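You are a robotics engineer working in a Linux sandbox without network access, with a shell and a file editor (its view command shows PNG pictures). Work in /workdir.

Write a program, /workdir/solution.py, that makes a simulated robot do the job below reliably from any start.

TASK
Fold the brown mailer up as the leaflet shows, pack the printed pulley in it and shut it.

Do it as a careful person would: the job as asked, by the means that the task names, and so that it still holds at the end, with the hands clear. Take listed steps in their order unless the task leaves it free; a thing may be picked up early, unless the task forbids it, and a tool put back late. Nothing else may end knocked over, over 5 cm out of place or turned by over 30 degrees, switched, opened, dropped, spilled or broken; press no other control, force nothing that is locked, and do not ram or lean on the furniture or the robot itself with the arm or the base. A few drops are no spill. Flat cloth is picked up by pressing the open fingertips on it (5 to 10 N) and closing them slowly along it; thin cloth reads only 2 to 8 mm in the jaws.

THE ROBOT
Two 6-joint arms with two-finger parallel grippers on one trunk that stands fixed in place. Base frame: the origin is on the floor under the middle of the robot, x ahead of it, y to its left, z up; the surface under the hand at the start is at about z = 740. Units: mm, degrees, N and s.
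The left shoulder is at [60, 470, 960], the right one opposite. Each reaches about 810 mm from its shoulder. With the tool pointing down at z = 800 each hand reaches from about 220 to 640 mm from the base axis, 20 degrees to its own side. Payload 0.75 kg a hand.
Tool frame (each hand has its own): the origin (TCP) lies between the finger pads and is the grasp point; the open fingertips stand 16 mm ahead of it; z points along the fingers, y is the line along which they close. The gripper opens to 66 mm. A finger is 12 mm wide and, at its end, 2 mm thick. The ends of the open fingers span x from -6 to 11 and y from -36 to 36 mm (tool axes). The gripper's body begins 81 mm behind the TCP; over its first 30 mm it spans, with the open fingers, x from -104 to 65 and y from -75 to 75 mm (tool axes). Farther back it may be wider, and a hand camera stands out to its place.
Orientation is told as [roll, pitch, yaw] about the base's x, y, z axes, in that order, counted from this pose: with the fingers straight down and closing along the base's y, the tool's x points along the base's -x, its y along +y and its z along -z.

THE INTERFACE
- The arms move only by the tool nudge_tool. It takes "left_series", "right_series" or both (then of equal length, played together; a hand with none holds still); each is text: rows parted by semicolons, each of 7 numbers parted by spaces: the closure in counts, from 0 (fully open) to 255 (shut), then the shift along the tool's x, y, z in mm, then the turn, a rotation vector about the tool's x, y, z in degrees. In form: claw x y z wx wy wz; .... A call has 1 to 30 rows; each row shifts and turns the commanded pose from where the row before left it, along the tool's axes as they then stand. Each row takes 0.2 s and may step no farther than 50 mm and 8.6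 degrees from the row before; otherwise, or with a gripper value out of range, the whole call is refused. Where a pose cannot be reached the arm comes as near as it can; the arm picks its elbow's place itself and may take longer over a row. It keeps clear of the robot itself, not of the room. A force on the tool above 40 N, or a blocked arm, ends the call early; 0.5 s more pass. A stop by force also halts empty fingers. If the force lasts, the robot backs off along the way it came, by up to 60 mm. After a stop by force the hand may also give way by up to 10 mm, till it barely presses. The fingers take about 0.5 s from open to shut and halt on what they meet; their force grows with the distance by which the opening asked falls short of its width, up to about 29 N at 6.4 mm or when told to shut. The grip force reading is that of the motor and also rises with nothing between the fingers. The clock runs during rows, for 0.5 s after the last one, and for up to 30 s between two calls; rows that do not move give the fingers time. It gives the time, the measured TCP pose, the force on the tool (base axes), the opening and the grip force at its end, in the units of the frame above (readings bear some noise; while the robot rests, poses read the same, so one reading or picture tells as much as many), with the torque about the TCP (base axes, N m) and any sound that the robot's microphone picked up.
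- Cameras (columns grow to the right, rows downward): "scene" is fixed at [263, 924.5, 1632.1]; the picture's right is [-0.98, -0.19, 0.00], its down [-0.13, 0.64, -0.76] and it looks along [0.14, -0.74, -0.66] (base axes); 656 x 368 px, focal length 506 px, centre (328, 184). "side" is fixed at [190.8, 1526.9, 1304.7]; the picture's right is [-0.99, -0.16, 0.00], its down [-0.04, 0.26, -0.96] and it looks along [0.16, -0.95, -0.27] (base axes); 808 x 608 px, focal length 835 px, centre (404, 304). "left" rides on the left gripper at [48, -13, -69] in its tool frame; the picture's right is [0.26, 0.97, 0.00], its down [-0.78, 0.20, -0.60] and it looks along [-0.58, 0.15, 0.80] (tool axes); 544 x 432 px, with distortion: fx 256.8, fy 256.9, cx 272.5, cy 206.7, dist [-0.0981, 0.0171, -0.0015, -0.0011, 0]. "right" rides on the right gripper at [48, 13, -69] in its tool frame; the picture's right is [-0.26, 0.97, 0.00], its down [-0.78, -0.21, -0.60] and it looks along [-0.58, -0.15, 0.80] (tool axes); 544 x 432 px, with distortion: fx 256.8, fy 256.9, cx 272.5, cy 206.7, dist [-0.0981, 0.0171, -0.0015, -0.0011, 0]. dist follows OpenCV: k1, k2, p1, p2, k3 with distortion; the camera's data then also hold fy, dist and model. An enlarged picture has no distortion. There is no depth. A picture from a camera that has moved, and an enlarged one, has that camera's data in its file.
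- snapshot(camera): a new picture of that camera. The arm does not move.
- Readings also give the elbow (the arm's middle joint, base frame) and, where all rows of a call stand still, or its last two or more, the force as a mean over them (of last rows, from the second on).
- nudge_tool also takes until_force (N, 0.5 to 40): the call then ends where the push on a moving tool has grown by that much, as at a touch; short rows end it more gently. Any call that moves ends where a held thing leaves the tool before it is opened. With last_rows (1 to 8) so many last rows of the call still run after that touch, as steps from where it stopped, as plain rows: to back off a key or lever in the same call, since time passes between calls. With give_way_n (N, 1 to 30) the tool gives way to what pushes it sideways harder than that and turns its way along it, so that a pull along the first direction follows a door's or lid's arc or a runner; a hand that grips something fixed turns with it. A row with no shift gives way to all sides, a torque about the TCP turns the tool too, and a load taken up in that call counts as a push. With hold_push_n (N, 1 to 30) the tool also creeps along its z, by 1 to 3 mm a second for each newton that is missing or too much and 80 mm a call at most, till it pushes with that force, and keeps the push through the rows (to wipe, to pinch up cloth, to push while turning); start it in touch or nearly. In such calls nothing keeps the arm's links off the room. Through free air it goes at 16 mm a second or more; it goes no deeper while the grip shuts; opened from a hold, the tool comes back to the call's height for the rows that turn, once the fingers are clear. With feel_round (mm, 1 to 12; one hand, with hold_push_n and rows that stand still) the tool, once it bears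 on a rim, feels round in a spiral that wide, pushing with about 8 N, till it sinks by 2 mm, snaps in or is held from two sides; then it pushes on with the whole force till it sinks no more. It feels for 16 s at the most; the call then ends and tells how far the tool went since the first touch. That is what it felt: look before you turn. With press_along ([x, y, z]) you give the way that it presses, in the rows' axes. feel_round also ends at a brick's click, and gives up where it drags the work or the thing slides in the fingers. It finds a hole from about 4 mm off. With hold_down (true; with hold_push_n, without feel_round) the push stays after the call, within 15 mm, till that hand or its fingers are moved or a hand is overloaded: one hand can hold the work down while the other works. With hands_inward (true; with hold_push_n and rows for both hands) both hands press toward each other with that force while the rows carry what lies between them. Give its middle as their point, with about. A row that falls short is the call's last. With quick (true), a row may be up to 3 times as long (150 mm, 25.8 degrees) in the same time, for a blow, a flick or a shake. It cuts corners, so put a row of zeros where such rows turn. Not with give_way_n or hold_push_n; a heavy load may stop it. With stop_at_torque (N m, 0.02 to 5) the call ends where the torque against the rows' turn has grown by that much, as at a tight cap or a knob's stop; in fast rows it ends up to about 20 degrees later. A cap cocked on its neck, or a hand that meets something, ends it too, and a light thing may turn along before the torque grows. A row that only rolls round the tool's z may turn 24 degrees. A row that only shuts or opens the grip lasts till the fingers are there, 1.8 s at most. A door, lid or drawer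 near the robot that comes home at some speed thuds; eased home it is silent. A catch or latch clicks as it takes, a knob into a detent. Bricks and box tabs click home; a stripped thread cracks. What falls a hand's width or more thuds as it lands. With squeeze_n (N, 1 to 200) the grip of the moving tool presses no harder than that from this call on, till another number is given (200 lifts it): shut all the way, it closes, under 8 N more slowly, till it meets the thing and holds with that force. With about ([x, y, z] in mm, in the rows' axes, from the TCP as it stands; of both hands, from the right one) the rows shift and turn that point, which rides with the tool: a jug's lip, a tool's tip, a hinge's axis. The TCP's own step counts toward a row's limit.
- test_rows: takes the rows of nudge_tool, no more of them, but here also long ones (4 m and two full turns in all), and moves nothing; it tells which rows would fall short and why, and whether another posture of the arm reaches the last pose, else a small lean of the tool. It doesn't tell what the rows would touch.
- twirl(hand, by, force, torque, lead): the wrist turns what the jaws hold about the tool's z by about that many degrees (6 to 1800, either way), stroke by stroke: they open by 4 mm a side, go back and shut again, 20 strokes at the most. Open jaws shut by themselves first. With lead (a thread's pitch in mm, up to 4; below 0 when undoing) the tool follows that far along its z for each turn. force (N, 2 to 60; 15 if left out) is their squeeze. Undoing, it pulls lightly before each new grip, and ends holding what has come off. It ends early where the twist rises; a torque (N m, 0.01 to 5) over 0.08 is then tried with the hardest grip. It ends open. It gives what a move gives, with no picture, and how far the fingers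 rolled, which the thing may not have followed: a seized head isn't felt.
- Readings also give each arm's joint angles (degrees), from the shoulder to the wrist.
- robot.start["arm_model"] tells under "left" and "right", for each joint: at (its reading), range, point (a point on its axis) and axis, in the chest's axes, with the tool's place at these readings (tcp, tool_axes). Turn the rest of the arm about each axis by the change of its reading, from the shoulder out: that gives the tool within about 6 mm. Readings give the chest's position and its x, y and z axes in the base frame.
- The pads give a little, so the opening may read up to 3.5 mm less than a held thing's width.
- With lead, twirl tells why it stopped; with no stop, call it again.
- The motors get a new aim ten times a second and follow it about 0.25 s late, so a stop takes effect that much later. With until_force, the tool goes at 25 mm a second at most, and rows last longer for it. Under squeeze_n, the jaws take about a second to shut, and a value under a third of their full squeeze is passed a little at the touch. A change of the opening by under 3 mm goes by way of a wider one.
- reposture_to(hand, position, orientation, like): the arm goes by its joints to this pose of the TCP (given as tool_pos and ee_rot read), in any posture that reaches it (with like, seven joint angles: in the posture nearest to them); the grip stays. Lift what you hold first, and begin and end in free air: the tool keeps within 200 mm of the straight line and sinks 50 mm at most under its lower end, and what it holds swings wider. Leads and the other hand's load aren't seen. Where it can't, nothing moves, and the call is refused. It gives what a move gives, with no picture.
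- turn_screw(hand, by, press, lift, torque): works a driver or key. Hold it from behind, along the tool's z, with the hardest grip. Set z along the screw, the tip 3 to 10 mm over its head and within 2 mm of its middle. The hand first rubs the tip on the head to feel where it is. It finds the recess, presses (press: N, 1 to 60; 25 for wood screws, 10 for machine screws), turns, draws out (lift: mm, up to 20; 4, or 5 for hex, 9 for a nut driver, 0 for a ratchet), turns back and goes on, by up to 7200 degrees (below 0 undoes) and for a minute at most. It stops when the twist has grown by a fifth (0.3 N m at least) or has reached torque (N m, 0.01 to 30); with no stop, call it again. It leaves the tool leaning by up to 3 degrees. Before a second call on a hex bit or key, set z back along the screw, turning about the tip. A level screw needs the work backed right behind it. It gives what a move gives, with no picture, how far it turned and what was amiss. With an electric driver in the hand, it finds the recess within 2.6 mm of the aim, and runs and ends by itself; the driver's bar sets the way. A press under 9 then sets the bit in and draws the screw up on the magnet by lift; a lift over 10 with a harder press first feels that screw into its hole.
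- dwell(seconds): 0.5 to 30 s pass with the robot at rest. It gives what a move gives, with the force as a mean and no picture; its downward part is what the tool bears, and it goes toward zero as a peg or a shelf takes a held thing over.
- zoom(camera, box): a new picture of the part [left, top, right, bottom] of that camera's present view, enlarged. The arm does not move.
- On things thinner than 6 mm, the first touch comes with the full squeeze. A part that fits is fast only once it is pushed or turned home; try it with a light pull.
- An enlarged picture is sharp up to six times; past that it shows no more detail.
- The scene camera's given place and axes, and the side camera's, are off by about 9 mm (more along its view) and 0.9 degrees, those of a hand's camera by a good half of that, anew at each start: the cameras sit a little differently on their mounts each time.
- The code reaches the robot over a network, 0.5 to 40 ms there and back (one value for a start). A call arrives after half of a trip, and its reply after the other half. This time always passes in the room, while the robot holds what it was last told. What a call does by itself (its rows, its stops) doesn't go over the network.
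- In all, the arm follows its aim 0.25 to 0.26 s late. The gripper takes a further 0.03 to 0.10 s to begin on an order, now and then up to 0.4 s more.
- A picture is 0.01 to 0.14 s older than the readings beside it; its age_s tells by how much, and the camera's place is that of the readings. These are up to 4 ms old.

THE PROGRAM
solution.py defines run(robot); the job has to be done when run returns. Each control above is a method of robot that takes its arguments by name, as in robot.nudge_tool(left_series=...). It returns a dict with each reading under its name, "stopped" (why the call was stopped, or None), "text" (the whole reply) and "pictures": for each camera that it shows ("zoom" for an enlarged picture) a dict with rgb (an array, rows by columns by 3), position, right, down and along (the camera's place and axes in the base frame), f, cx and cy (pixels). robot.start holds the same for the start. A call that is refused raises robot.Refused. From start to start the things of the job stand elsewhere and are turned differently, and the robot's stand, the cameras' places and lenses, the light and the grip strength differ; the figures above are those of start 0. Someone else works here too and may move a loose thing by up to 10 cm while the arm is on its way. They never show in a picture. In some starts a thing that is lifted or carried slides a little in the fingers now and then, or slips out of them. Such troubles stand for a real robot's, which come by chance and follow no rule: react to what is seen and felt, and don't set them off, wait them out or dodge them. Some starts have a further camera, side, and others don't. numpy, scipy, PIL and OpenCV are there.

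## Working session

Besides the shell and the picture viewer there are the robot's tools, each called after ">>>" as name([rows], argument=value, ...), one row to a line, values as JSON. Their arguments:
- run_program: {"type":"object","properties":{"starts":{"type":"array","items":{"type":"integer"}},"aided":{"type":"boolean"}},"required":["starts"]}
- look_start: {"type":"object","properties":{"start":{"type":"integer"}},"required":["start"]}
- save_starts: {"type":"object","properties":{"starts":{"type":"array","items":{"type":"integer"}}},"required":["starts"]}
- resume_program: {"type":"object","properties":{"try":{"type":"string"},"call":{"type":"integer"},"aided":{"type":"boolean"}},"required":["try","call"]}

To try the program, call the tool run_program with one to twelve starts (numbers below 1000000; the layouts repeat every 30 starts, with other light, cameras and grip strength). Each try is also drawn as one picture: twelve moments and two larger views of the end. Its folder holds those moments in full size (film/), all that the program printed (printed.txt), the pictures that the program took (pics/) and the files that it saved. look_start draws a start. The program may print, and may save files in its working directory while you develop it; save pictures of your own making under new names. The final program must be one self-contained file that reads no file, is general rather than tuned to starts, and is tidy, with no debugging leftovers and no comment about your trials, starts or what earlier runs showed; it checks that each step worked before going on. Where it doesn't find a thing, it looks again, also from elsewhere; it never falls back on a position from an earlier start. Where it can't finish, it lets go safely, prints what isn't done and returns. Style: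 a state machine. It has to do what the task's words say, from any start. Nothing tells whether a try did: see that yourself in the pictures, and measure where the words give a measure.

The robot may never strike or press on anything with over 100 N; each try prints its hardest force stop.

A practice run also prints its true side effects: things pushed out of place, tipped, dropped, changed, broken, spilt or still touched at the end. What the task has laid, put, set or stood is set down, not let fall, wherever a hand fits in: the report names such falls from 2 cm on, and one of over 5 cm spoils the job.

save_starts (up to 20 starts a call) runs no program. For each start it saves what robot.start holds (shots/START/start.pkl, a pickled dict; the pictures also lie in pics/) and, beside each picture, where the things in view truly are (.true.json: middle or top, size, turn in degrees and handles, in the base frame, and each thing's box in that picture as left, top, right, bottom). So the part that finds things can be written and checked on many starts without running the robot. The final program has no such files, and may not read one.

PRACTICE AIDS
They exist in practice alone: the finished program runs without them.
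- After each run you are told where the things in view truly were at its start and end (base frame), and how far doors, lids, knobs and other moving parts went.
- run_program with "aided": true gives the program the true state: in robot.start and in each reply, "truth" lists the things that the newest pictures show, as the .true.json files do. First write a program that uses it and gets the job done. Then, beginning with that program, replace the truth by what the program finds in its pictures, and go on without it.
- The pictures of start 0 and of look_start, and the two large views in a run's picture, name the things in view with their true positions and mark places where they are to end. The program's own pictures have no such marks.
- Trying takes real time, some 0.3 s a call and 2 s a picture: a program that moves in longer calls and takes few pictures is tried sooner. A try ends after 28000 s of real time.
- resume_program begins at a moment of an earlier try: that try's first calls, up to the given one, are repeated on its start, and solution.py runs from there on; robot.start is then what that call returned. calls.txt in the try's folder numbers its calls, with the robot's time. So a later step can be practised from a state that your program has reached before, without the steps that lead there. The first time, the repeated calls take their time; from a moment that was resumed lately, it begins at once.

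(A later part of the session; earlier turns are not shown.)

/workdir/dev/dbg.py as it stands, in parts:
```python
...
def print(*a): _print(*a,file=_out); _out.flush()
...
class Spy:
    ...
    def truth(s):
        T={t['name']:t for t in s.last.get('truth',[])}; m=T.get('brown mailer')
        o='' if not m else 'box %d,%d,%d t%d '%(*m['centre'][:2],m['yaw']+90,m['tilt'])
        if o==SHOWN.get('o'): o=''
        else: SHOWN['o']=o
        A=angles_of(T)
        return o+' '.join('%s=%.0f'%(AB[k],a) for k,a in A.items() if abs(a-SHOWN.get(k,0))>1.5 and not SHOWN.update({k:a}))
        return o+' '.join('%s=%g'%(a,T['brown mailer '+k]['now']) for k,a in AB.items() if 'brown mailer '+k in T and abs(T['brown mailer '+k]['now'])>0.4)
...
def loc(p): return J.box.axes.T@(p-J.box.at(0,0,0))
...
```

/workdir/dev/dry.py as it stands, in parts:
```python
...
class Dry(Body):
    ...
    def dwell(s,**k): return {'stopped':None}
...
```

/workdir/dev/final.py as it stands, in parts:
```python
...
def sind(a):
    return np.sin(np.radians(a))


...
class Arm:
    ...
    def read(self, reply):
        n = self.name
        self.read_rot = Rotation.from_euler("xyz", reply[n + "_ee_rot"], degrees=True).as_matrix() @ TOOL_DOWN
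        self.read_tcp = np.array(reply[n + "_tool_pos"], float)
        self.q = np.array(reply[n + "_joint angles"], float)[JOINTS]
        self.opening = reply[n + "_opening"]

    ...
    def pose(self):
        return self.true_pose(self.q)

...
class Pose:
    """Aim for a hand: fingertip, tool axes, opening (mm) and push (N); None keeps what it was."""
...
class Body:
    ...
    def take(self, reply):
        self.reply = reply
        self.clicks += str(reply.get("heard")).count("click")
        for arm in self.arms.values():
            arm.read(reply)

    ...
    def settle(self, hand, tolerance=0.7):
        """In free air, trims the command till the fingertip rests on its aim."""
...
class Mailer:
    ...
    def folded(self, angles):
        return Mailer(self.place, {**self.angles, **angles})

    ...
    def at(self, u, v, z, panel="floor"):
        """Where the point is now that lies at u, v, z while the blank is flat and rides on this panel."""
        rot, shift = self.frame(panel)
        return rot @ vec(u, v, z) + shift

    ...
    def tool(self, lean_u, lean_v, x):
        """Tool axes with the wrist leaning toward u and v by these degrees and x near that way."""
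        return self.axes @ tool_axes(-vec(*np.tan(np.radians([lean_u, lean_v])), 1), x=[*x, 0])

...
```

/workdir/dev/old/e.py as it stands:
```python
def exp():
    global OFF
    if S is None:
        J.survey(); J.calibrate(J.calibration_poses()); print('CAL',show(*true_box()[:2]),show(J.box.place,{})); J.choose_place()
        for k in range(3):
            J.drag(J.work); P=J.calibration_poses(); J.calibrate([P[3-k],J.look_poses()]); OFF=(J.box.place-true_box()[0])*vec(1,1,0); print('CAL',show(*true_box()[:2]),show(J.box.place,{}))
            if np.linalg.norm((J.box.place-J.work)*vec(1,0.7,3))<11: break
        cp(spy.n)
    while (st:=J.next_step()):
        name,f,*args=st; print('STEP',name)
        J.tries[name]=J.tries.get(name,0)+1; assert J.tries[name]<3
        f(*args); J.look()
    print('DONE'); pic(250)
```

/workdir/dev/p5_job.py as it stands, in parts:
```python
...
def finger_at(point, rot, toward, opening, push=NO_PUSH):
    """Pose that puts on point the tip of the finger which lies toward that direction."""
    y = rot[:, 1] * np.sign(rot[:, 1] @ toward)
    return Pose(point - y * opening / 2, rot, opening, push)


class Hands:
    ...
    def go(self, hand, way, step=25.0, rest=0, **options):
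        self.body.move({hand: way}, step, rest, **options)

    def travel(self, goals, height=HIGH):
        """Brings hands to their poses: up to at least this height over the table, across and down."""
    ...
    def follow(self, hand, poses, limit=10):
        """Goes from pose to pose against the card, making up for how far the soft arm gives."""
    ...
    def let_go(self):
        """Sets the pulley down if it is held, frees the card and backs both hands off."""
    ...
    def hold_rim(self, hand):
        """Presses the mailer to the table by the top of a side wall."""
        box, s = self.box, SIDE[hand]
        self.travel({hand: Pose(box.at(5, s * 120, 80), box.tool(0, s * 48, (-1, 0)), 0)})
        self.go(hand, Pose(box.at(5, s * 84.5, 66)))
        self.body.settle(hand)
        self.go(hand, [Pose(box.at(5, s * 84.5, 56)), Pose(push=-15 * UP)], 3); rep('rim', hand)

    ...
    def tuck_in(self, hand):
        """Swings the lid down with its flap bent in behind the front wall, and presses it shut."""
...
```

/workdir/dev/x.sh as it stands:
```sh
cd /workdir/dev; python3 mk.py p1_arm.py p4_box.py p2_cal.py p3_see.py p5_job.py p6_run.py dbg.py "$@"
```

```bash
cd /workdir; cut -c1-190 runs/063_start50011/out.txt
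```

```text
rim 443 916.7 [-3.4, -2.0, 21.2] [5 -84 56] 66.0  box 367,-18,-6 t0 F=90 B=86 lid=6 flap=52 lbe=89 rbe=90 lt=88 li=91 ro=90 rt=94 ri=87 lw=94 rw=91
mine 443 916.7 [-3.4, -2.0, 21.2] [5 -84 56] 66.0  
held 444 918.3 [0.8, 3.0, 11.2] [5 -85 57] 66.0  
clock: 918.3
left_tool_pos: [322.0, 151.7, 987.0]
left_ee_rot: [-5.6, -14.4, -65.3]
left_wrist_force: [2.1, -1.7, -0.2]
left_mean force: [2.39, -2.17, 0.13]
left_torque: [-0.01, 0.02, 0.09]
left_opening: 66.0
left_finger_force: 0.0
left_joint angles: [45.7, 4.0, 0.0, 100.6, 11.2, 64.1, -24.2]
left_e
f[1.4 -2.2 -2.0] 450 928.6 [0.9, 1.8, 11.7] [5 -85 57] 47.2  box 368,-18,-6 t1 lid=10 flap=63
f[2.1 -3 -2.6] 451 929.8 [-0.5, 1.4, 11.2] [5 -86 57] 47.2  lid=17 flap=82
f[2.3 -3 -2.9] 452 930.8 [0.2, 0.5, 10.3] [5 -86 56] 47.4  box 368,-18,-6 t0 flap=97
f[2.3 -3 -4] 453 931.7 [0.9, 2.7, 10.7] [5 -86 56] 47.5  flap=102
f[1.8 -2.5 -4] 454 933.2 [0.4, 2.6, 10.9] [5 -86 56] 45.0  B=88 lid=18 flap=115
f[1.4 -2.0 -5] 455 934.7 [1.9, 1.8, 9.6] [5 -86 56] 45.8  box 367,-18,-6 t0 B=92 flap=119
f[0.5 -1.5 -5] 456 936.3 [0.2, 3.5, 11.6] [4 -85 56] 51.2  box 365,-18,-5 t0 lid=23 flap=121
f[0.2 -1.7 -5] 457 937.8 [-0.3, 3.0, 12.1] [4 -85 57] 45.1  box 361,-18,-3 t0 lid=32 flap=130 lo=90
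f[0.3 -2.3 -5] 458 939.3 [-0.4, 1.8, 9.3] [4 -85 57] 45.4  box 356,-18,-1 t0 lid=39 flap=133
f[0.2 -2.5 -5] 459 940.8 [0.3, 0.2, 11.0] [4 -85 57] 48.7  box 356,-18,0 t0 lid=46
stop 460 941.7 [-0.4, 0.6, 11.7] [4 -85 57] 50.5 row 1 (left hand): the held thing left the tool; the commanded pose is now the measured one flap=130
dwell 461 942.7 [0.0, 1.7, 11.6] [5 -85 57] 45.4  box 354,-18,0 t0 lid=40 flap=136
anchored 462 944.0 [-0.5, 1.7, 10.9] [5 -85 57] 46.6  lid=36
STOP stopped in row 1 (left hand): the held thing left the tool; 
f[-0.8 -2.2 -6] 463 946.1 [1.6, 1.3, 9.4] [5 -86 56] 45.6  box 346,-19,2 t0 lid=34 flap=137
before 463 946.1 [1.6, 1.3, 9.4] [5 -86 56] 45.6  
f[-1.2 -1.7 -6] 464 947.9 [0.7, 2.4, 11.5] [4 -86 57] 48.1  box 340,-19,4 t0 lid=42
f[-1.8 -1.2 -7] 465 948.7 [1.3, 2.3, 12.1] [4 -86 57] 48.2  lid=45
stop 466 950.2 [-0.9, 0.8, 11.2] [4 -86 57] 48.0 row 2 (left hand): the held thing left the tool; the commanded pose is now the measured one box 329,-19,5 t0 
dwell 467 951.3 [-1.3, 2.0, 11.5] [4 -86 57] 50.4  lid=40 flap=135
anchored 468 952.5 [-1.4, 1.6, 12.0] [4 -86 57] 45.4  lid=33 flap=138
STOP stopped in row 2 (left hand): the held thing left the tool; 
f[-2.2 -1.2 -7] 469 954.5 [-0.2, 2.5, 9.6] [3 -86 57] 46.4  box 325,-19,7 t0 lid=43 flap=143
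in 469 954.5 [-0.2, 2.5, 9.6] [3 -86 57] 46.4  
f[-3 -1.0 -7] 470 955.9 [-2.2, 1.4, 10.2] [0.5 -84 57] 48.2  box 319,-18,9 t0 lid=48
stop 471 956.6 [-2.9, 1.0, 12.9] [0.7 -85 56] 50.8 row 1 (left hand): the held thing left the tool; the commanded pose is now the measured one lid=46 flap=138
dwell 472 957.7 [-2.9, 1.1, 12.2] [0.7 -85 56] 51.2  lid=42
anchored 473 959.0 [-2.1, 0.7, 12.6] [1.6 -85 56] 45.4  box 318,-18,9 t0 lid=37 flap=143
STOP stopped in row 1 (left hand): the held thing left the tool; 
f[-4 -1.1 -8] 474 960.8 [-0.8, 0.9, 11.5] [0.9 -86 55] 49.6  box 317,-19,9 t0 lid=48
f[-4 -2.6 -14] 475 961.6 [-2.4, 1.0, 12.5] [1.6 -86 55] 49.1  
f[-2.4 -4 -17] 476 962.3 [-1.9, -1.3, 12.5] [1.6 -86 55] 49.0  
f[-0.8 -5 -18] 477 963.2 [-4.0, -2.5, 13.7] [1.5 -87 55] 49.0  box 318,-19,9 t0 
f[0.0 -5 -19] 478 963.9 [-2.4, -1.8, 11.7] [1.8 -87 55] 49.0  box 319,-19,8 t1 lid=49
stop 480 976.1 [-2.9, -1.9, 10.3] [1.3 -88 55] 47.8 row 6 (left hand): the held thing left the tool; the commanded pose is now the measured one box 318,-19,8 t0 lid=32 flap=135
dwell 481 977.1 [-2.2, -0.1, 11.2] [1.3 -88 55] 51.0  lid=29 flap=130
anchored 482 977.9 [-1.6, -1.0, 11.2] [0.6 -87 55] 44.6  box 318,-19,9 t0 flap=137
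STOP stopped in row 6 (left hand): the held thing left the tool; 
shut 483 980.5 [0.5, 1.3, 1.5] [-0.3 -95 30] 45.5  box 302,-19,1 t1 lid=19 flap=122
```

```bash
cd /workdir/dev; cat > e4.py <<'EOF'
def exp():
    def F(t): print(t,spy.n,loc(L.pose[0]),spy.last['left_opening'],spy.last['left_finger_force'],(spy.last['stopped'] or '')[11:30],spy.truth())
    global rep
    rep=lambda t='',h=None:F(t)
    J.go('left',Pose(),squeeze_n=6)
    J.tuck_in('left')
EOF
sh x.sh e4.py ../runs/060_start50011/cp_439.pkl
```

```text
resume at call 439
```

>>> resume_program(try="060_start50011", call=439, aided=true)

```text
start 50011: the program ran to its end; ended at 969 s after 44 calls; force stops 0; side effects: none; picture: runs/064_start50011/film.png
truly, at the start (base frame, mm): brown mailer middle [393.0, 18.0, 741.0], turned -96.0 degrees; printed pulley middle [562.0, 301.0, 756.0], turned 72.0 degrees; brown mailer inside top [397.0, 17.0, 743.0], turned -96.0 degrees; brown mailer left inner wall middle [410.0, 191.0, 741.0], turned to 0.0 degrees (shut 90.0, open 0.0); order tray middle [562.0, 301.0, 745.0], turned 72.0 degrees; brown mailer left wall top middle [407.0, 162.0, 741.0], turned to 0.0 degrees (shut 90.0, open 0.0); brown mailer left outer wall middle [404.0, 132.0, 741.0], turned to -0.0 degrees (shut 90.0, open 0.0); brown mailer left front ear middle [325.0, 133.0, 741.0], turned to -0.0 degrees (shut 90.0, open 0.0); brown mailer left back ear middle [482.0, 118.0, 741.0], turned to 0.0 degrees (shut 90.0, open 0.0); brown mailer right front ear middle [304.0, -83.0, 741.0], turned to -0.0 degrees (shut 90.0, open 0.0); brown mailer front wall middle [313.0, 25.0, 741.0], turned to 0.0 degrees (shut 90.0, open 0.0); brown mailer right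 outer wall middle [382.0, -97.0, 741.0], turned to -0.0 degrees (shut 90.0, open 0.0); brown mailer right wall top middle [379.0, -127.0, 741.0], turned to 0.0 degrees (shut 90.0, open 0.0); brown mailer left lid wing middle [562.0, 98.0, 741.0], turned to 0.0 degrees (shut 90.0, open 0.0); brown mailer right inner wall middle [376.0, -156.0, 741.0], turned to 0.0 degrees (shut 90.0, open 0.0); brown mailer right back ear middle [461.0, -98.0, 741.0], turned to 0.0 degrees (shut 90.0, open 0.0)
truly, at the end (base frame, mm): brown mailer middle [367.0, -24.0, 741.0], turned -94.0 degrees; printed pulley middle [375.0, -24.0, 755.0], turned 2.0 degrees; brown mailer inside top [371.0, -24.0, 743.0], turned -94.0 degrees; brown mailer right wall top middle [360.0, -109.0, 794.0], turned to 93.2 degrees (shut 90.0, open 0.0); brown mailer lid middle [367.0, -24.0, 792.0], turned to 91.1 degrees (shut 90.0, open 0.0); brown mailer front wall middle [312.0, -20.0, 768.0], turned to 88.9 degrees (shut 90.0, open 0.0); brown mailer tuck flap middle [315.0, -20.0, 767.0], turned to 88.5 degrees (shut 90.0, open 0.0); brown mailer right outer wall middle [360.0, -112.0, 768.0], turned to 89.5 degrees (shut 90.0, open 0.0); brown mailer right lid wing middle [361.0, -100.0, 773.0], turned to 91.2 degrees (shut 90.0, open 0.0); brown mailer right inner wall middle [361.0, -105.0, 768.0], turned to 86.0 degrees (shut 90.0, open 0.0); brown mailer right back ear middle [390.0, -111.0, 766.0], turned to 89.5 degrees (shut 90.0, open 0.0); brown mailer right front ear middle [329.0, -107.0, 767.0], turned to 89.5 degrees (shut 90.0, open 0.0); brown mailer back wall middle [420.0, -28.0, 768.0], turned to 91.4 degrees (shut 90.0, open 0.0); brown mailer left wall top middle [373.0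, 61.0, 795.0], turned to 88.1 degrees (shut 90.0, open 0.0); brown mailer left lid wing middle [372.0, 52.0, 773.0], turned to 93.4 degrees (shut 90.0, open 0.0); brown mailer left front ear middle [342.0, 63.0, 767.0], turned to 89.5 degrees (shut 90.0, open 0.0)
truly, parts that move: brown mailer left inner wall turns from 90 (shut) to 0 (open) degrees: 0 at the start, 0 to 91.2 on the way, 91.2 at the end; brown mailer left wall top turns from 90 (shut) to 0 (open) degrees: 0 at the start, 0 to 88.1 on the way, 88.1 at the end; brown mailer left outer wall turns from 90 (shut) to 0 (open) degrees: -0 at the start, -0 to 89.5 on the way, 89.5 at the end; brown mailer left front ear turns from 90 (shut) to 0 (open) degrees: -0 at the start, -0 to 89.5 on the way, 89.5 at the end; brown mailer left back ear turns from 90 (shut) to 0 (open) degrees: 0 at the start, 0 to 89.5 on the way, 89.5 at the end; brown mailer right front ear turns from 90 (shut) to 0 (open) degrees: -0 at the start, -0 to 89.5 on the way, 89.5 at the end; brown mailer front wall turns from 90 (shut) to 0 (open) degrees: 0 at the start, 0 to 89.7 on the way, 88.9 at the end; brown mailer right outer wall turns from 90 (shut) to 0 (open) degrees: -0 at the start, -0 to 90.5 on the way, 89.5 at the end
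```

```bash
cd /workdir; cut -c1-190 runs/064_start50011/out.txt
```

```text
rim 447 [-65 162 232] 66.0 0.1  box 367,-18,-6 t0 F=90 B=86 lid=6 flap=52 lbe=89 rbe=90 lt=88 li=91 ro=90 rt=94 ri=87 lw=94 rw=91
f[1.4 -2.5 -1.8] 453 [41 -35 171] 48.0 0.0  box 368,-18,-6 t0 lid=10 flap=61
f[1.5 -2.9 -2.5] 454 [28 -37 153] 48.1 0.7  lid=15 flap=82
f[2.0 -4 -2.6] 455 [22 -37 141] 48.2 0.3  lid=19 flap=95
f[1.6 -2.6 -4] 456 [20 -41 136] 46.9 1.8  lid=17 flap=103
f[1.0 -1.6 -5] 457 [16 -41 131] 47.0 2.3  lid=21 flap=106
f[0.9 -1.4 -7] 458 [8 -40 121] 47.3 3.3  lid=29 flap=110
anchored left None
anchored right None
STOP stopped in row 2 (left hand): the held thing left the tool; 
f[0.9 -1.1 -8] 462 [0.6 -40 112] 47.4 3.5  box 367,-18,-6 t0 B=91 flap=116 lo=90
f[0.3 -0.2 -7] 463 [-4 -39 100] 47.4 3.4  lid=39 flap=123
f[-0.1 0.5 -6] 464 [-10 -39 92] 47.8 4.1  lid=48
f[-0.4 1.1 -5] 465 [-15 -38 84] 47.9 5.2  lid=55
f[-0.6 1.5 -4] 466 [-16 -38 81] 47.8 4.7  lid=58
before 466 [-16 -38 81] 47.8 4.7  
f[-0.9 2.1 -2.2] 467 [-20 -38 73] 47.8 3.9  lid=64 flap=120
f[-1.4 2.4 -1.6] 468 [-21 -37 70] 47.8 4.3  lid=66
f[-2.1 2.2 -1.0] 469 [-27 -35 71] 47.8 4.2  box 367,-19,-6 t0 flap=109
in 469 [-27 -35 71] 47.8 4.2  
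anchored left None
anchored right None
STOP stopped in row 2 (left hand): the held thing left the tool; 
f[-1.8 1.6 0.2] 473 [-43 -35 67] 46.8 0.7  box 366,-24,-4 t0 lid=76 flap=100
f[-1.1 0.2 -1.1] 474 [-45 -36 65] 46.6 0.1  box 367,-24,-4 t0 lid=78 rw=93
f[-0.5 -0.8 -2.1] 475 [-45 -36 58] 46.6 0.1  lid=83 flap=96 rw=97
f[-0.2 -1.3 -2.4] 476 [-46 -37 53] 46.6 1.2  lid=87 flap=92
f[-0.4 -0.8 -1.6] 477 [-46 -39 49] 46.6 0.9  lid=90 flap=89 rw=91
f[-0.6 -0.2 -0.6] 478 [-47 -39 47] 46.7 0.6  
shut 480 [-49 -40 86] 46.4 0.0  
```

```bash
cd /workdir/dev; cat > e4.py <<'EOF'
def exp():
    global rep,note
    O=[]
    def F(t='',h=None):
        T={t['name']:t for t in spy.last.get('truth',[])}; g=lambda k:T.get('brown mailer '+k,{}).get('now',-1)
        O.append('%.0f,%.0f:%.1f/%.0f'%(g('lid'),g('tuck flap'),spy.last['left_opening'],spy.last['left_finger_force']))
    rep=F; note=lambda *a: O.append('!') if a[0]=='STOP' else None
    box,s,hand=J.box.folded({'back':88}),1,'left'; ahead,opening=box.axes[:,0],47
    def astride(lid, flap, gap=0):
        lean = np.clip(92 - lid - np.degrees(np.arcsin(32 * sind(flap) / opening)),-14,20)
        point = box.folded({"lid": lid, "flap": flap}).at(245, -s * 38, -gap, "flap")
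        return finger_at(point, box.tool(lean, s * np.interp(lean, [-10, 20], [14, 28]), (0, -s)), -ahead, opening)
    J.hold_rim('right'); J.travel({hand: astride(4,52,10)}); body.settle(hand,1.0)
    way=((12, 78), (14, 93), (17, 103), (22, 108), (28, 110), (35, 111),(42,112))
    for sq in (6,200,6,200,4,200,10,200):
        J.go(hand,Pose(),squeeze_n=sq); O.clear()
        J.follow(hand,[astride(*w) for w in way+way[-2:1:-2]+way[:1]]); print(sq,' '.join(O),spy.truth()[:18])
    J.let_go()
EOF
sh x.sh e4.py ../runs/060_start50011/cp_439.pkl
```

```text
resume at call 439
```

>>> resume_program(try="060_start50011", call=439, aided=true)

```text
start 50011: the program ran to its end; ended at 1030 s after 110 calls; force stops 0; side effects: none; picture: runs/065_start50011/film.png
truly, at the start (base frame, mm): brown mailer middle [393.0, 18.0, 741.0], turned -96.0 degrees; printed pulley middle [562.0, 301.0, 756.0], turned 72.0 degrees; brown mailer inside top [397.0, 17.0, 743.0], turned -96.0 degrees; brown mailer left inner wall middle [410.0, 191.0, 741.0], turned to 0.0 degrees (shut 90.0, open 0.0); order tray middle [562.0, 301.0, 745.0], turned 72.0 degrees; brown mailer left wall top middle [407.0, 162.0, 741.0], turned to 0.0 degrees (shut 90.0, open 0.0); brown mailer left outer wall middle [404.0, 132.0, 741.0], turned to -0.0 degrees (shut 90.0, open 0.0); brown mailer left front ear middle [325.0, 133.0, 741.0], turned to -0.0 degrees (shut 90.0, open 0.0); brown mailer left back ear middle [482.0, 118.0, 741.0], turned to 0.0 degrees (shut 90.0, open 0.0); brown mailer right front ear middle [304.0, -83.0, 741.0], turned to -0.0 degrees (shut 90.0, open 0.0); brown mailer front wall middle [313.0, 25.0, 741.0], turned to 0.0 degrees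 (shut 90.0, open 0.0); brown mailer right outer wall middle [382.0, -97.0, 741.0], turned to -0.0 degrees (shut 90.0, open 0.0); brown mailer right wall top middle [379.0, -127.0, 741.0], turned to 0.0 degrees (shut 90.0, open 0.0); brown mailer left lid wing middle [562.0, 98.0, 741.0], turned to 0.0 degrees (shut 90.0, open 0.0); brown mailer right inner wall middle [376.0, -156.0, 741.0], turned to 0.0 degrees (shut 90.0, open 0.0); brown mailer right back ear middle [461.0, -98.0, 741.0], turned to 0.0 degrees (shut 90.0, open 0.0)
truly, at the end (base frame, mm): brown mailer middle [373.0, -42.0, 742.0], turned -98.0 degrees; printed pulley middle [381.0, -43.0, 755.0], turned -2.0 degrees; brown mailer inside top [377.0, -42.0, 743.0], turned -98.0 degrees; brown mailer tuck flap middle [372.0, -42.0, 894.0], turned to 67.7 degrees (shut 90.0, open 0.0); brown mailer lid middle [412.0, -47.0, 844.0], turned to 23.5 degrees (shut 90.0, open 0.0); brown mailer left lid wing middle [405.0, 30.0, 838.0], turned to 93.2 degrees (shut 90.0, open 0.0); brown mailer right lid wing middle [384.0, -121.0, 838.0], turned to 91.3 degrees (shut 90.0, open 0.0); brown mailer right wall top middle [362.0, -126.0, 794.0], turned to 95.1 degrees (shut 90.0, open 0.0); brown mailer left wall top middle [385.0, 43.0, 795.0], turned to 87.9 degrees (shut 90.0, open 0.0); brown mailer back wall middle [428.0, -49.0, 768.0], turned to 86.3 degrees (shut 90.0, open 0.0); brown mailer right outer wall middle [361.0, -130.0, 768.0], turned to 89.5 degrees (shut 90.0, open 0.0); brown mailer left inner wall middle [384.0, 39.0, 769.0], turned to 91.3 degrees (shut 90.0, open 0.0); brown mailer right inner wall middle [362.0, -123.0, 768.0], turned to 85.3 degrees (shut 90.0, open 0.0);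 brown mailer right back ear middle [393.0, -131.0, 768.0], turned to 89.4 degrees (shut 90.0, open 0.0); brown mailer left outer wall middle [385.0, 46.0, 768.0], turned to 89.4 degrees (shut 90.0, open 0.0); brown mailer left front ear middle [354.0, 47.0, 767.0], turned to 89.5 degrees (shut 90.0, open 0.0)
truly, parts that move: brown mailer left inner wall turns from 90 (shut) to 0 (open) degrees: 0 at the start, 0 to 91.3 on the way, 91.3 at the end; brown mailer left wall top turns from 90 (shut) to 0 (open) degrees: 0 at the start, 0 to 88.1 on the way, 87.9 at the end; brown mailer left outer wall turns from 90 (shut) to 0 (open) degrees: -0 at the start, -0 to 89.5 on the way, 89.4 at the end; brown mailer left front ear turns from 90 (shut) to 0 (open) degrees: -0 at the start, -0 to 89.5 on the way, 89.5 at the end; brown mailer left back ear turns from 90 (shut) to 0 (open) degrees: 0 at the start, 0 to 89.5 on the way, 89.4 at the end; brown mailer right front ear turns from 90 (shut) to 0 (open) degrees: -0 at the start, -0 to -0 on the way, -0 at the end; brown mailer front wall turns from 90 (shut) to 0 (open) degrees: 0 at the start, 0 to 89.7 on the way, 89.5 at the end; brown mailer right outer wall turns from 90 (shut) to 0 (open) degrees: -0 at the start, -0 to 90.5 on the way, 89.5 at the end
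```

```bash
cd /workdir; cut -c1-220 runs/065_start50011/out.txt
```

```text
6 14,76:47.2/0 18,97:47.4/1 17,101:47.5/1 22,112:47.3/1 23,111:47.6/3 30,120:48.0/3 39,120:48.1/5 35,119:47.9/3 ! 24,110:47.0/1 16,89:47.0/0 box 371,-21,-8 t0 
200 15,75:47.0/0 21,90:47.0/0 23,102:47.3/1 26,114:47.4/2 32,114:47.4/2 40,114:47.4/2 46,115:47.5/2 38,114:47.3/1 24,115:47.2/1 15,87:47.0/1 box 372,-23,-9 t0 
6 15,82:47.0/0 25,83:47.0/1 27,94:47.3/2 32,110:47.5/2 35,110:47.5/2 44,112:47.8/3 51,112:47.9/3 43,113:47.9/4 30,116:47.6/2 14,104:47.2/1 box 373,-25,-9 t0 
200 14,90:47.0/0 27,84:47.0/1 27,83:47.2/1 33,101:47.6/3 39,103:47.8/3 47,107:47.8/4 54,107:48.0/4 50,106:47.8/3 39,106:47.6/3 21,94:47.2/1 box 374,-25,-9 t0 
4 22,79:46.9/0 32,78:46.9/1 34,84:47.0/1 41,100:47.3/2 41,94:47.0/2 50,98:47.4/2 55,102:47.4/3 47,103:47.4/2 35,105:47.3/1 23,86:47.0/1 flap=86
200 22,72:46.8/0 32,78:47.0/1 33,82:47.0/1 39,94:47.4/2 42,94:47.2/1 52,98:47.3/2 57,98:47.4/2 50,97:47.3/1 37,99:47.3/2 25,82:47.0/1 box 374,-26,-10 t0
10 25,71:46.8/0 34,70:46.9/1 34,78:47.0/1 38,93:47.3/2 44,95:47.4/2 52,102:47.4/3 57,102:47.5/2 49,99:47.3/2 40,98:47.3/1 27,76:47.0/1 box 375,-26,-10 t0
200 27,68:46.8/0 33,71:46.9/1 32,80:47.0/1 38,95:47.3/2 43,96:47.2/2 52,101:47.4/2 58,100:47.3/2 49,94:47.2/2 38,95:47.4/1 29,77:47.0/1 lid=29
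```

```bash
cd /workdir/dev; python3 - <<'EOF'
s=open('e4.py').read(); s=s[:s.index('    for sq in')]+'''
    for w in ((9,57),)+way+((42,120),(42,130),(42,140),(42,150)):
        J.follow(hand,[astride(*w)])
        if abs(L.opening-47-spy.last['left_finger_force']/4.5)>1.3: break
    print(' '.join(O))
    for sq in (200,15,8,5,200):
        O.clear(); J.go(hand,Pose(),squeeze_n=sq); F()
        for i in range(6): body.take(spy.dwell(seconds=0.5)); F()
        print(sq,' '.join(O),spy.truth()[:18])
    J.let_go()
'''
open('e4.py','w').write(s)
EOF
sh x.sh e4.py ../runs/060_start50011/cp_439.pkl
```

```text
resume at call 439
```

>>> resume_program(try="060_start50011", call=439, aided=true)

```text
start 50011: the program ran to its end; ended at 979 s after 59 calls; force stops 0; side effects: none; picture: runs/066_start50011/film.png
truly, at the start (base frame, mm): brown mailer middle [393.0, 18.0, 741.0], turned -96.0 degrees; printed pulley middle [562.0, 301.0, 756.0], turned 72.0 degrees; brown mailer inside top [397.0, 17.0, 743.0], turned -96.0 degrees; brown mailer left inner wall middle [410.0, 191.0, 741.0], turned to 0.0 degrees (shut 90.0, open 0.0); order tray middle [562.0, 301.0, 745.0], turned 72.0 degrees; brown mailer left wall top middle [407.0, 162.0, 741.0], turned to 0.0 degrees (shut 90.0, open 0.0); brown mailer left outer wall middle [404.0, 132.0, 741.0], turned to -0.0 degrees (shut 90.0, open 0.0); brown mailer left front ear middle [325.0, 133.0, 741.0], turned to -0.0 degrees (shut 90.0, open 0.0); brown mailer left back ear middle [482.0, 118.0, 741.0], turned to 0.0 degrees (shut 90.0, open 0.0); brown mailer right front ear middle [304.0, -83.0, 741.0], turned to -0.0 degrees (shut 90.0, open 0.0); brown mailer front wall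 middle [313.0, 25.0, 741.0], turned to 0.0 degrees (shut 90.0, open 0.0); brown mailer right outer wall middle [382.0, -97.0, 741.0], turned to -0.0 degrees (shut 90.0, open 0.0); brown mailer right wall top middle [379.0, -127.0, 741.0], turned to 0.0 degrees (shut 90.0, open 0.0); brown mailer left lid wing middle [562.0, 98.0, 741.0], turned to 0.0 degrees (shut 90.0, open 0.0); brown mailer right inner wall middle [376.0, -156.0, 741.0], turned to 0.0 degrees (shut 90.0, open 0.0); brown mailer right back ear middle [461.0, -98.0, 741.0], turned to 0.0 degrees (shut 90.0, open 0.0)
truly, at the end (base frame, mm): brown mailer middle [365.0, -29.0, 742.0], turned -95.0 degrees; printed pulley middle [372.0, -30.0, 755.0], turned 1.0 degrees; brown mailer inside top [369.0, -30.0, 743.0], turned -95.0 degrees; brown mailer tuck flap middle [385.0, -31.0, 908.0], turned to 58.4 degrees (shut 90.0, open 0.0); brown mailer lid middle [412.0, -33.0, 847.0], turned to 6.0 degrees (shut 90.0, open 0.0); brown mailer left lid wing middle [399.0, 44.0, 845.0], turned to 93.4 degrees (shut 90.0, open 0.0); brown mailer right lid wing middle [386.0, -108.0, 845.0], turned to 91.2 degrees (shut 90.0, open 0.0); brown mailer right wall top middle [357.0, -114.0, 794.0], turned to 95.0 degrees (shut 90.0, open 0.0); brown mailer left wall top middle [373.0, 56.0, 795.0], turned to 88.0 degrees (shut 90.0, open 0.0); brown mailer back wall middle [418.0, -34.0, 768.0], turned to 90.9 degrees (shut 90.0, open 0.0); brown mailer right outer wall middle [357.0, -117.0, 768.0], turned to 89.5 degrees (shut 90.0, open 0.0); brown mailer left inner wall middle [372.0, 52.0, 769.0], turned to 91.2 degrees (shut 90.0, open 0.0); brown mailer right inner wall middle [357.0, -111.0, 768.0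], turned to 85.5 degrees (shut 90.0, open 0.0); brown mailer right back ear middle [387.0, -117.0, 766.0], turned to 89.5 degrees (shut 90.0, open 0.0); brown mailer left outer wall middle [373.0, 59.0, 768.0], turned to 89.5 degrees (shut 90.0, open 0.0); brown mailer front wall middle [311.0, -24.0, 768.0], turned to 89.6 degrees (shut 90.0, open 0.0)
truly, parts that move: brown mailer left inner wall turns from 90 (shut) to 0 (open) degrees: 0 at the start, 0 to 91.2 on the way, 91.2 at the end; brown mailer left wall top turns from 90 (shut) to 0 (open) degrees: 0 at the start, 0 to 88.1 on the way, 88 at the end; brown mailer left outer wall turns from 90 (shut) to 0 (open) degrees: -0 at the start, -0 to 89.5 on the way, 89.5 at the end; brown mailer left front ear turns from 90 (shut) to 0 (open) degrees: -0 at the start, -0 to -0 on the way, -0 at the end; brown mailer left back ear turns from 90 (shut) to 0 (open) degrees: 0 at the start, 0 to 89.5 on the way, 89.5 at the end; brown mailer right front ear turns from 90 (shut) to 0 (open) degrees: -0 at the start, -0 to -0 on the way, -0 at the end; brown mailer front wall turns from 90 (shut) to 0 (open) degrees: 0 at the start, 0 to 89.7 on the way, 89.6 at the end; brown mailer right outer wall turns from 90 (shut) to 0 (open) degrees: -0 at the start, -0 to 90.5 on the way, 89.5 at the end
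```

```bash
cd /workdir; cut -c1-220 runs/066_start50011/out.txt
```

```text
6,52:66.0/0 12,64:47.2/0 14,79:47.2/0 19,93:47.3/1 18,101:47.5/1 24,110:44.8/3
200 23,115:46.6/4 22,118:45.7/3 22,120:44.8/3 21,120:46.0/3 20,120:46.1/2 19,123:45.4/3 18,120:47.9/2 box 367,-17,-6 t0 
15 18,120:47.8/3 18,120:47.8/3 18,120:47.8/2 18,120:47.8/3 18,120:47.8/2 18,120:47.8/2 18,121:47.8/2 
8 18,121:47.8/3 18,121:47.8/2 18,121:47.8/3 18,121:47.8/2 18,121:47.8/2 18,121:47.8/3 18,121:47.8/2 
5 18,121:47.8/3 18,121:47.8/2 18,121:47.8/2 18,121:47.8/2 18,121:47.8/2 18,121:47.8/2 18,121:47.8/2 
200 18,121:47.8/2 18,121:47.8/2 18,121:47.8/2 18,121:47.6/2 18,121:47.6/2 18,121:47.6/2 18,121:47.6/2 box 367,-16,-6 t0 
```

```bash
cd /workdir/dev; sed -i 's/for sq in (200,15,8,5,200)/for sq in (6,200,6)/' e4.py; sh x.sh e4.py ../runs/060_start50011/cp_439.pkl
```

```text
resume at call 439
```

>>> resume_program(try="060_start50011", call=439, aided=true)

```text
start 50011: the program ran to its end; ended at 969 s after 48 calls; force stops 0; side effects: none; picture: runs/067_start50011/film.png
truly, at the start (base frame, mm): brown mailer middle [393.0, 18.0, 741.0], turned -96.0 degrees; printed pulley middle [562.0, 301.0, 756.0], turned 72.0 degrees; brown mailer inside top [397.0, 17.0, 743.0], turned -96.0 degrees; brown mailer left inner wall middle [410.0, 191.0, 741.0], turned to 0.0 degrees (shut 90.0, open 0.0); order tray middle [562.0, 301.0, 745.0], turned 72.0 degrees; brown mailer left wall top middle [407.0, 162.0, 741.0], turned to 0.0 degrees (shut 90.0, open 0.0); brown mailer left outer wall middle [404.0, 132.0, 741.0], turned to -0.0 degrees (shut 90.0, open 0.0); brown mailer left front ear middle [325.0, 133.0, 741.0], turned to -0.0 degrees (shut 90.0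, open 0.0); brown mailer left back ear middle [482.0, 118.0, 741.0], turned to 0.0 degrees (shut 90.0, open 0.0); brown mailer right front ear middle [304.0, -83.0, 741.0], turned to -0.0 degrees (shut 90.0, open 0.0); brown mailer front wall middle [313.0, 25.0, 741.0], turned to 0.0 degrees (shut 90.0, open 0.0); brown mailer right outer wall middle [382.0, -97.0, 741.0], turned to -0.0 degrees (shut 90.0, open 0.0); brown mailer right wall top middle [379.0, -127.0, 741.0], turned to 0.0 degrees (shut 90.0, open 0.0); brown mailer left lid wing middle [562.0, 98.0, 741.0], turned to 0.0 degrees (shut 90.0, open 0.0); brown mailer right inner wall middle [376.0, -156.0, 741.0], turned to 0.0 degrees (shut 90.0, open 0.0); brown mailer right back ear middle [461.0, -98.0, 741.0], turned to 0.0 degrees (shut 90.0, open 0.0)
truly, at the end (base frame, mm): brown mailer middle [359.0, -27.0, 742.0], turned -95.0 degrees; printed pulley middle [366.0, -28.0, 755.0], turned 1.0 degrees; brown mailer inside top [363.0, -28.0, 743.0], turned -95.0 degrees; brown mailer tuck flap middle [377.0, -29.0, 905.0], turned to 67.1 degrees (shut 90.0, open 0.0); brown mailer lid middle [405.0, -31.0, 847.0], turned to 5.6 degrees (shut 90.0, open 0.0); brown mailer left lid wing middle [393.0, 46.0, 845.0], turned to 93.4 degrees (shut 90.0, open 0.0); brown mailer right lid wing middle [380.0, -106.0, 845.0], turned to 91.2 degrees (shut 90.0, open 0.0); brown mailer right wall top middle [351.0, -112.0, 794.0], turned to 95.1 degrees (shut 90.0, open 0.0); brown mailer left wall top middle [366.0, 58.0, 795.0], turned to 88.0 degrees (shut 90.0, open 0.0); brown mailer back wall middle [412.0, -32.0, 768.0], turned to 91.1 degrees (shut 90.0, open 0.0); brown mailer right outer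 wall middle [351.0, -115.0, 768.0], turned to 89.5 degrees (shut 90.0, open 0.0); brown mailer left inner wall middle [366.0, 54.0, 769.0], turned to 91.2 degrees (shut 90.0, open 0.0); brown mailer right inner wall middle [352.0, -109.0, 768.0], turned to 85.3 degrees (shut 90.0, open 0.0); brown mailer right back ear middle [381.0, -115.0, 766.0], turned to 89.5 degrees (shut 90.0, open 0.0); brown mailer left outer wall middle [367.0, 61.0, 768.0], turned to 89.5 degrees (shut 90.0, open 0.0); brown mailer front wall middle [305.0, -23.0, 768.0], turned to 89.6 degrees (shut 90.0, open 0.0)
truly, parts that move: brown mailer left inner wall turns from 90 (shut) to 0 (open) degrees: 0 at the start, 0 to 91.2 on the way, 91.2 at the end; brown mailer left wall top turns from 90 (shut) to 0 (open) degrees: 0 at the start, 0 to 88.1 on the way, 88 at the end; brown mailer left outer wall turns from 90 (shut) to 0 (open) degrees: -0 at the start, -0 to 89.5 on the way, 89.5 at the end; brown mailer left front ear turns from 90 (shut) to 0 (open) degrees: -0 at the start, -0 to -0 on the way, -0 at the end; brown mailer left back ear turns from 90 (shut) to 0 (open) degrees: 0 at the start, 0 to 89.5 on the way, 89.5 at the end; brown mailer right front ear turns from 90 (shut) to 0 (open) degrees: -0 at the start, -0 to -0 on the way, -0 at the end; brown mailer front wall turns from 90 (shut) to 0 (open) degrees: 0 at the start, 0 to 89.7 on the way, 89.6 at the end; brown mailer right outer wall turns from 90 (shut) to 0 (open) degrees: -0 at the start, -0 to 90.5 on the way, 89.5 at the end
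```

```bash
cd /workdir; cut -c1-220 runs/067_start50011/out.txt
```

```text
6,52:66.0/0 10,65:47.2/0 14,82:47.3/0 17,95:47.3/1 18,100:47.6/1 22,111:44.6/3
6 22,112:50.3/2 22,117:46.3/3 20,120:44.9/2 19,120:46.6/3 18,119:48.7/2 18,121:48.5/3 17,121:48.7/4 box 367,-17,-6 t0 
200 ! 3,123:47.8/1 3,123:47.8/1 4,123:47.8/1 4,123:47.8/1 4,123:47.8/1 4,123:47.8/1 4,123:47.8/1 box 356,-16,-4 t0 
6 4,123:47.8/1 4,124:47.0/2 4,124:47.0/2 4,124:47.0/2 4,124:47.0/1 4,124:47.0/1 4,124:47.0/1 
```

```bash
cd /workdir/dev; ls; wc -l p*.py; cat x.sh; cat e.py; cat e1.py; cat e4.py
```

```text
D.pkl
a1.py
a2.py
a3.py
a4.py
a5.py
a6.py
adv.py
an.py
c5.py
cache_045_start1.pkl
cache_048_start11.pkl
cache_048_start16.pkl
cache_048_start2.pkl
cache_049_start15.pkl
cache_049_start3.pkl
cache_049_start4.pkl
cache_049_start6.pkl
cache_049_start9.pkl
dbg.py
dry.py
e.py
e1.py
e10.py
e2.py
e3.py
e4.py
e5.py
e6.py
e7.py
e8.py
e9.py
e_full.py
e_rest.py
ed.py
fin.py
final.py
lg.py
lib0.py
lk.py
lt.py
mk.py
mk.sh
multi.py
off.py
old
op.py
op2.py
p1_arm.py
p2_cal.py
p3_flat.py
p3_see.py
p4_box.py
p5_job.py
p6_run.py
replay.py
rm.py
st.py
t.py
t2.py
t3.py
t4.py
v1.py
v2.py
vis0.py
wp.py
x.sh
  349 p1_arm.py
  120 p2_cal.py
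   65 p3_flat.py
  262 p3_see.py
  136 p4_box.py
  521 p5_job.py
  248 p6_run.py
 1701 total
cd /workdir/dev; python3 mk.py p1_arm.py p4_box.py p2_cal.py p3_see.py p5_job.py p6_run.py dbg.py "$@"
def exp():
    J.run(J.begin if S is None else J.choose)
TRIES_PER_STEP=4; TROUBLES_IN_ALL=6
def exp():
    body.reply=spy.dwell(seconds=0.5); body.take(body.reply); body.anchor()
    J.run(J.choose)
TRIES_PER_STEP=4; TROUBLES_IN_ALL=4
def exp():
    global rep,note
    O=[]
    def F(t='',h=None):
        T={t['name']:t for t in spy.last.get('truth',[])}; g=lambda k:T.get('brown mailer '+k,{}).get('now',-1)
        O.append('%.0f,%.0f:%.1f/%.0f'%(g('lid'),g('tuck flap'),spy.last['left_opening'],spy.last['left_finger_force']))
    rep=F; note=lambda *a: O.append('!') if a[0]=='STOP' else None
    box,s,hand=J.box.folded({'back':88}),1,'left'; ahead,opening=box.axes[:,0],47
    def astride(lid, flap, gap=0):
        lean = np.clip(92 - lid - np.degrees(np.arcsin(32 * sind(flap) / opening)),-14,20)
        point = box.folded({"lid": lid, "flap": flap}).at(245, -s * 38, -gap, "flap")
        return finger_at(point, box.tool(lean, s * np.interp(lean, [-10, 20], [14, 28]), (0, -s)), -ahead, opening)
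    J.hold_rim('right'); J.travel({hand: astride(4,52,10)}); body.settle(hand,1.0)
    way=((12, 78), (14, 93), (17, 103), (22, 108), (28, 110), (35, 111),(42,112))

    for w in ((9,57),)+way+((42,120),(42,130),(42,140),(42,150)):
        J.follow(hand,[astride(*w)])
        if abs(L.opening-47-spy.last['left_finger_force']/4.5)>1.3: break
    print(' '.join(O))
    for sq in (6,200,6):
        O.clear(); J.go(hand,Pose(),squeeze_n=sq); F()
        for i in range(6): body.take(spy.dwell(seconds=0.5)); F()
        print(sq,' '.join(O),spy.truth()[:18])
    J.let_go()
```

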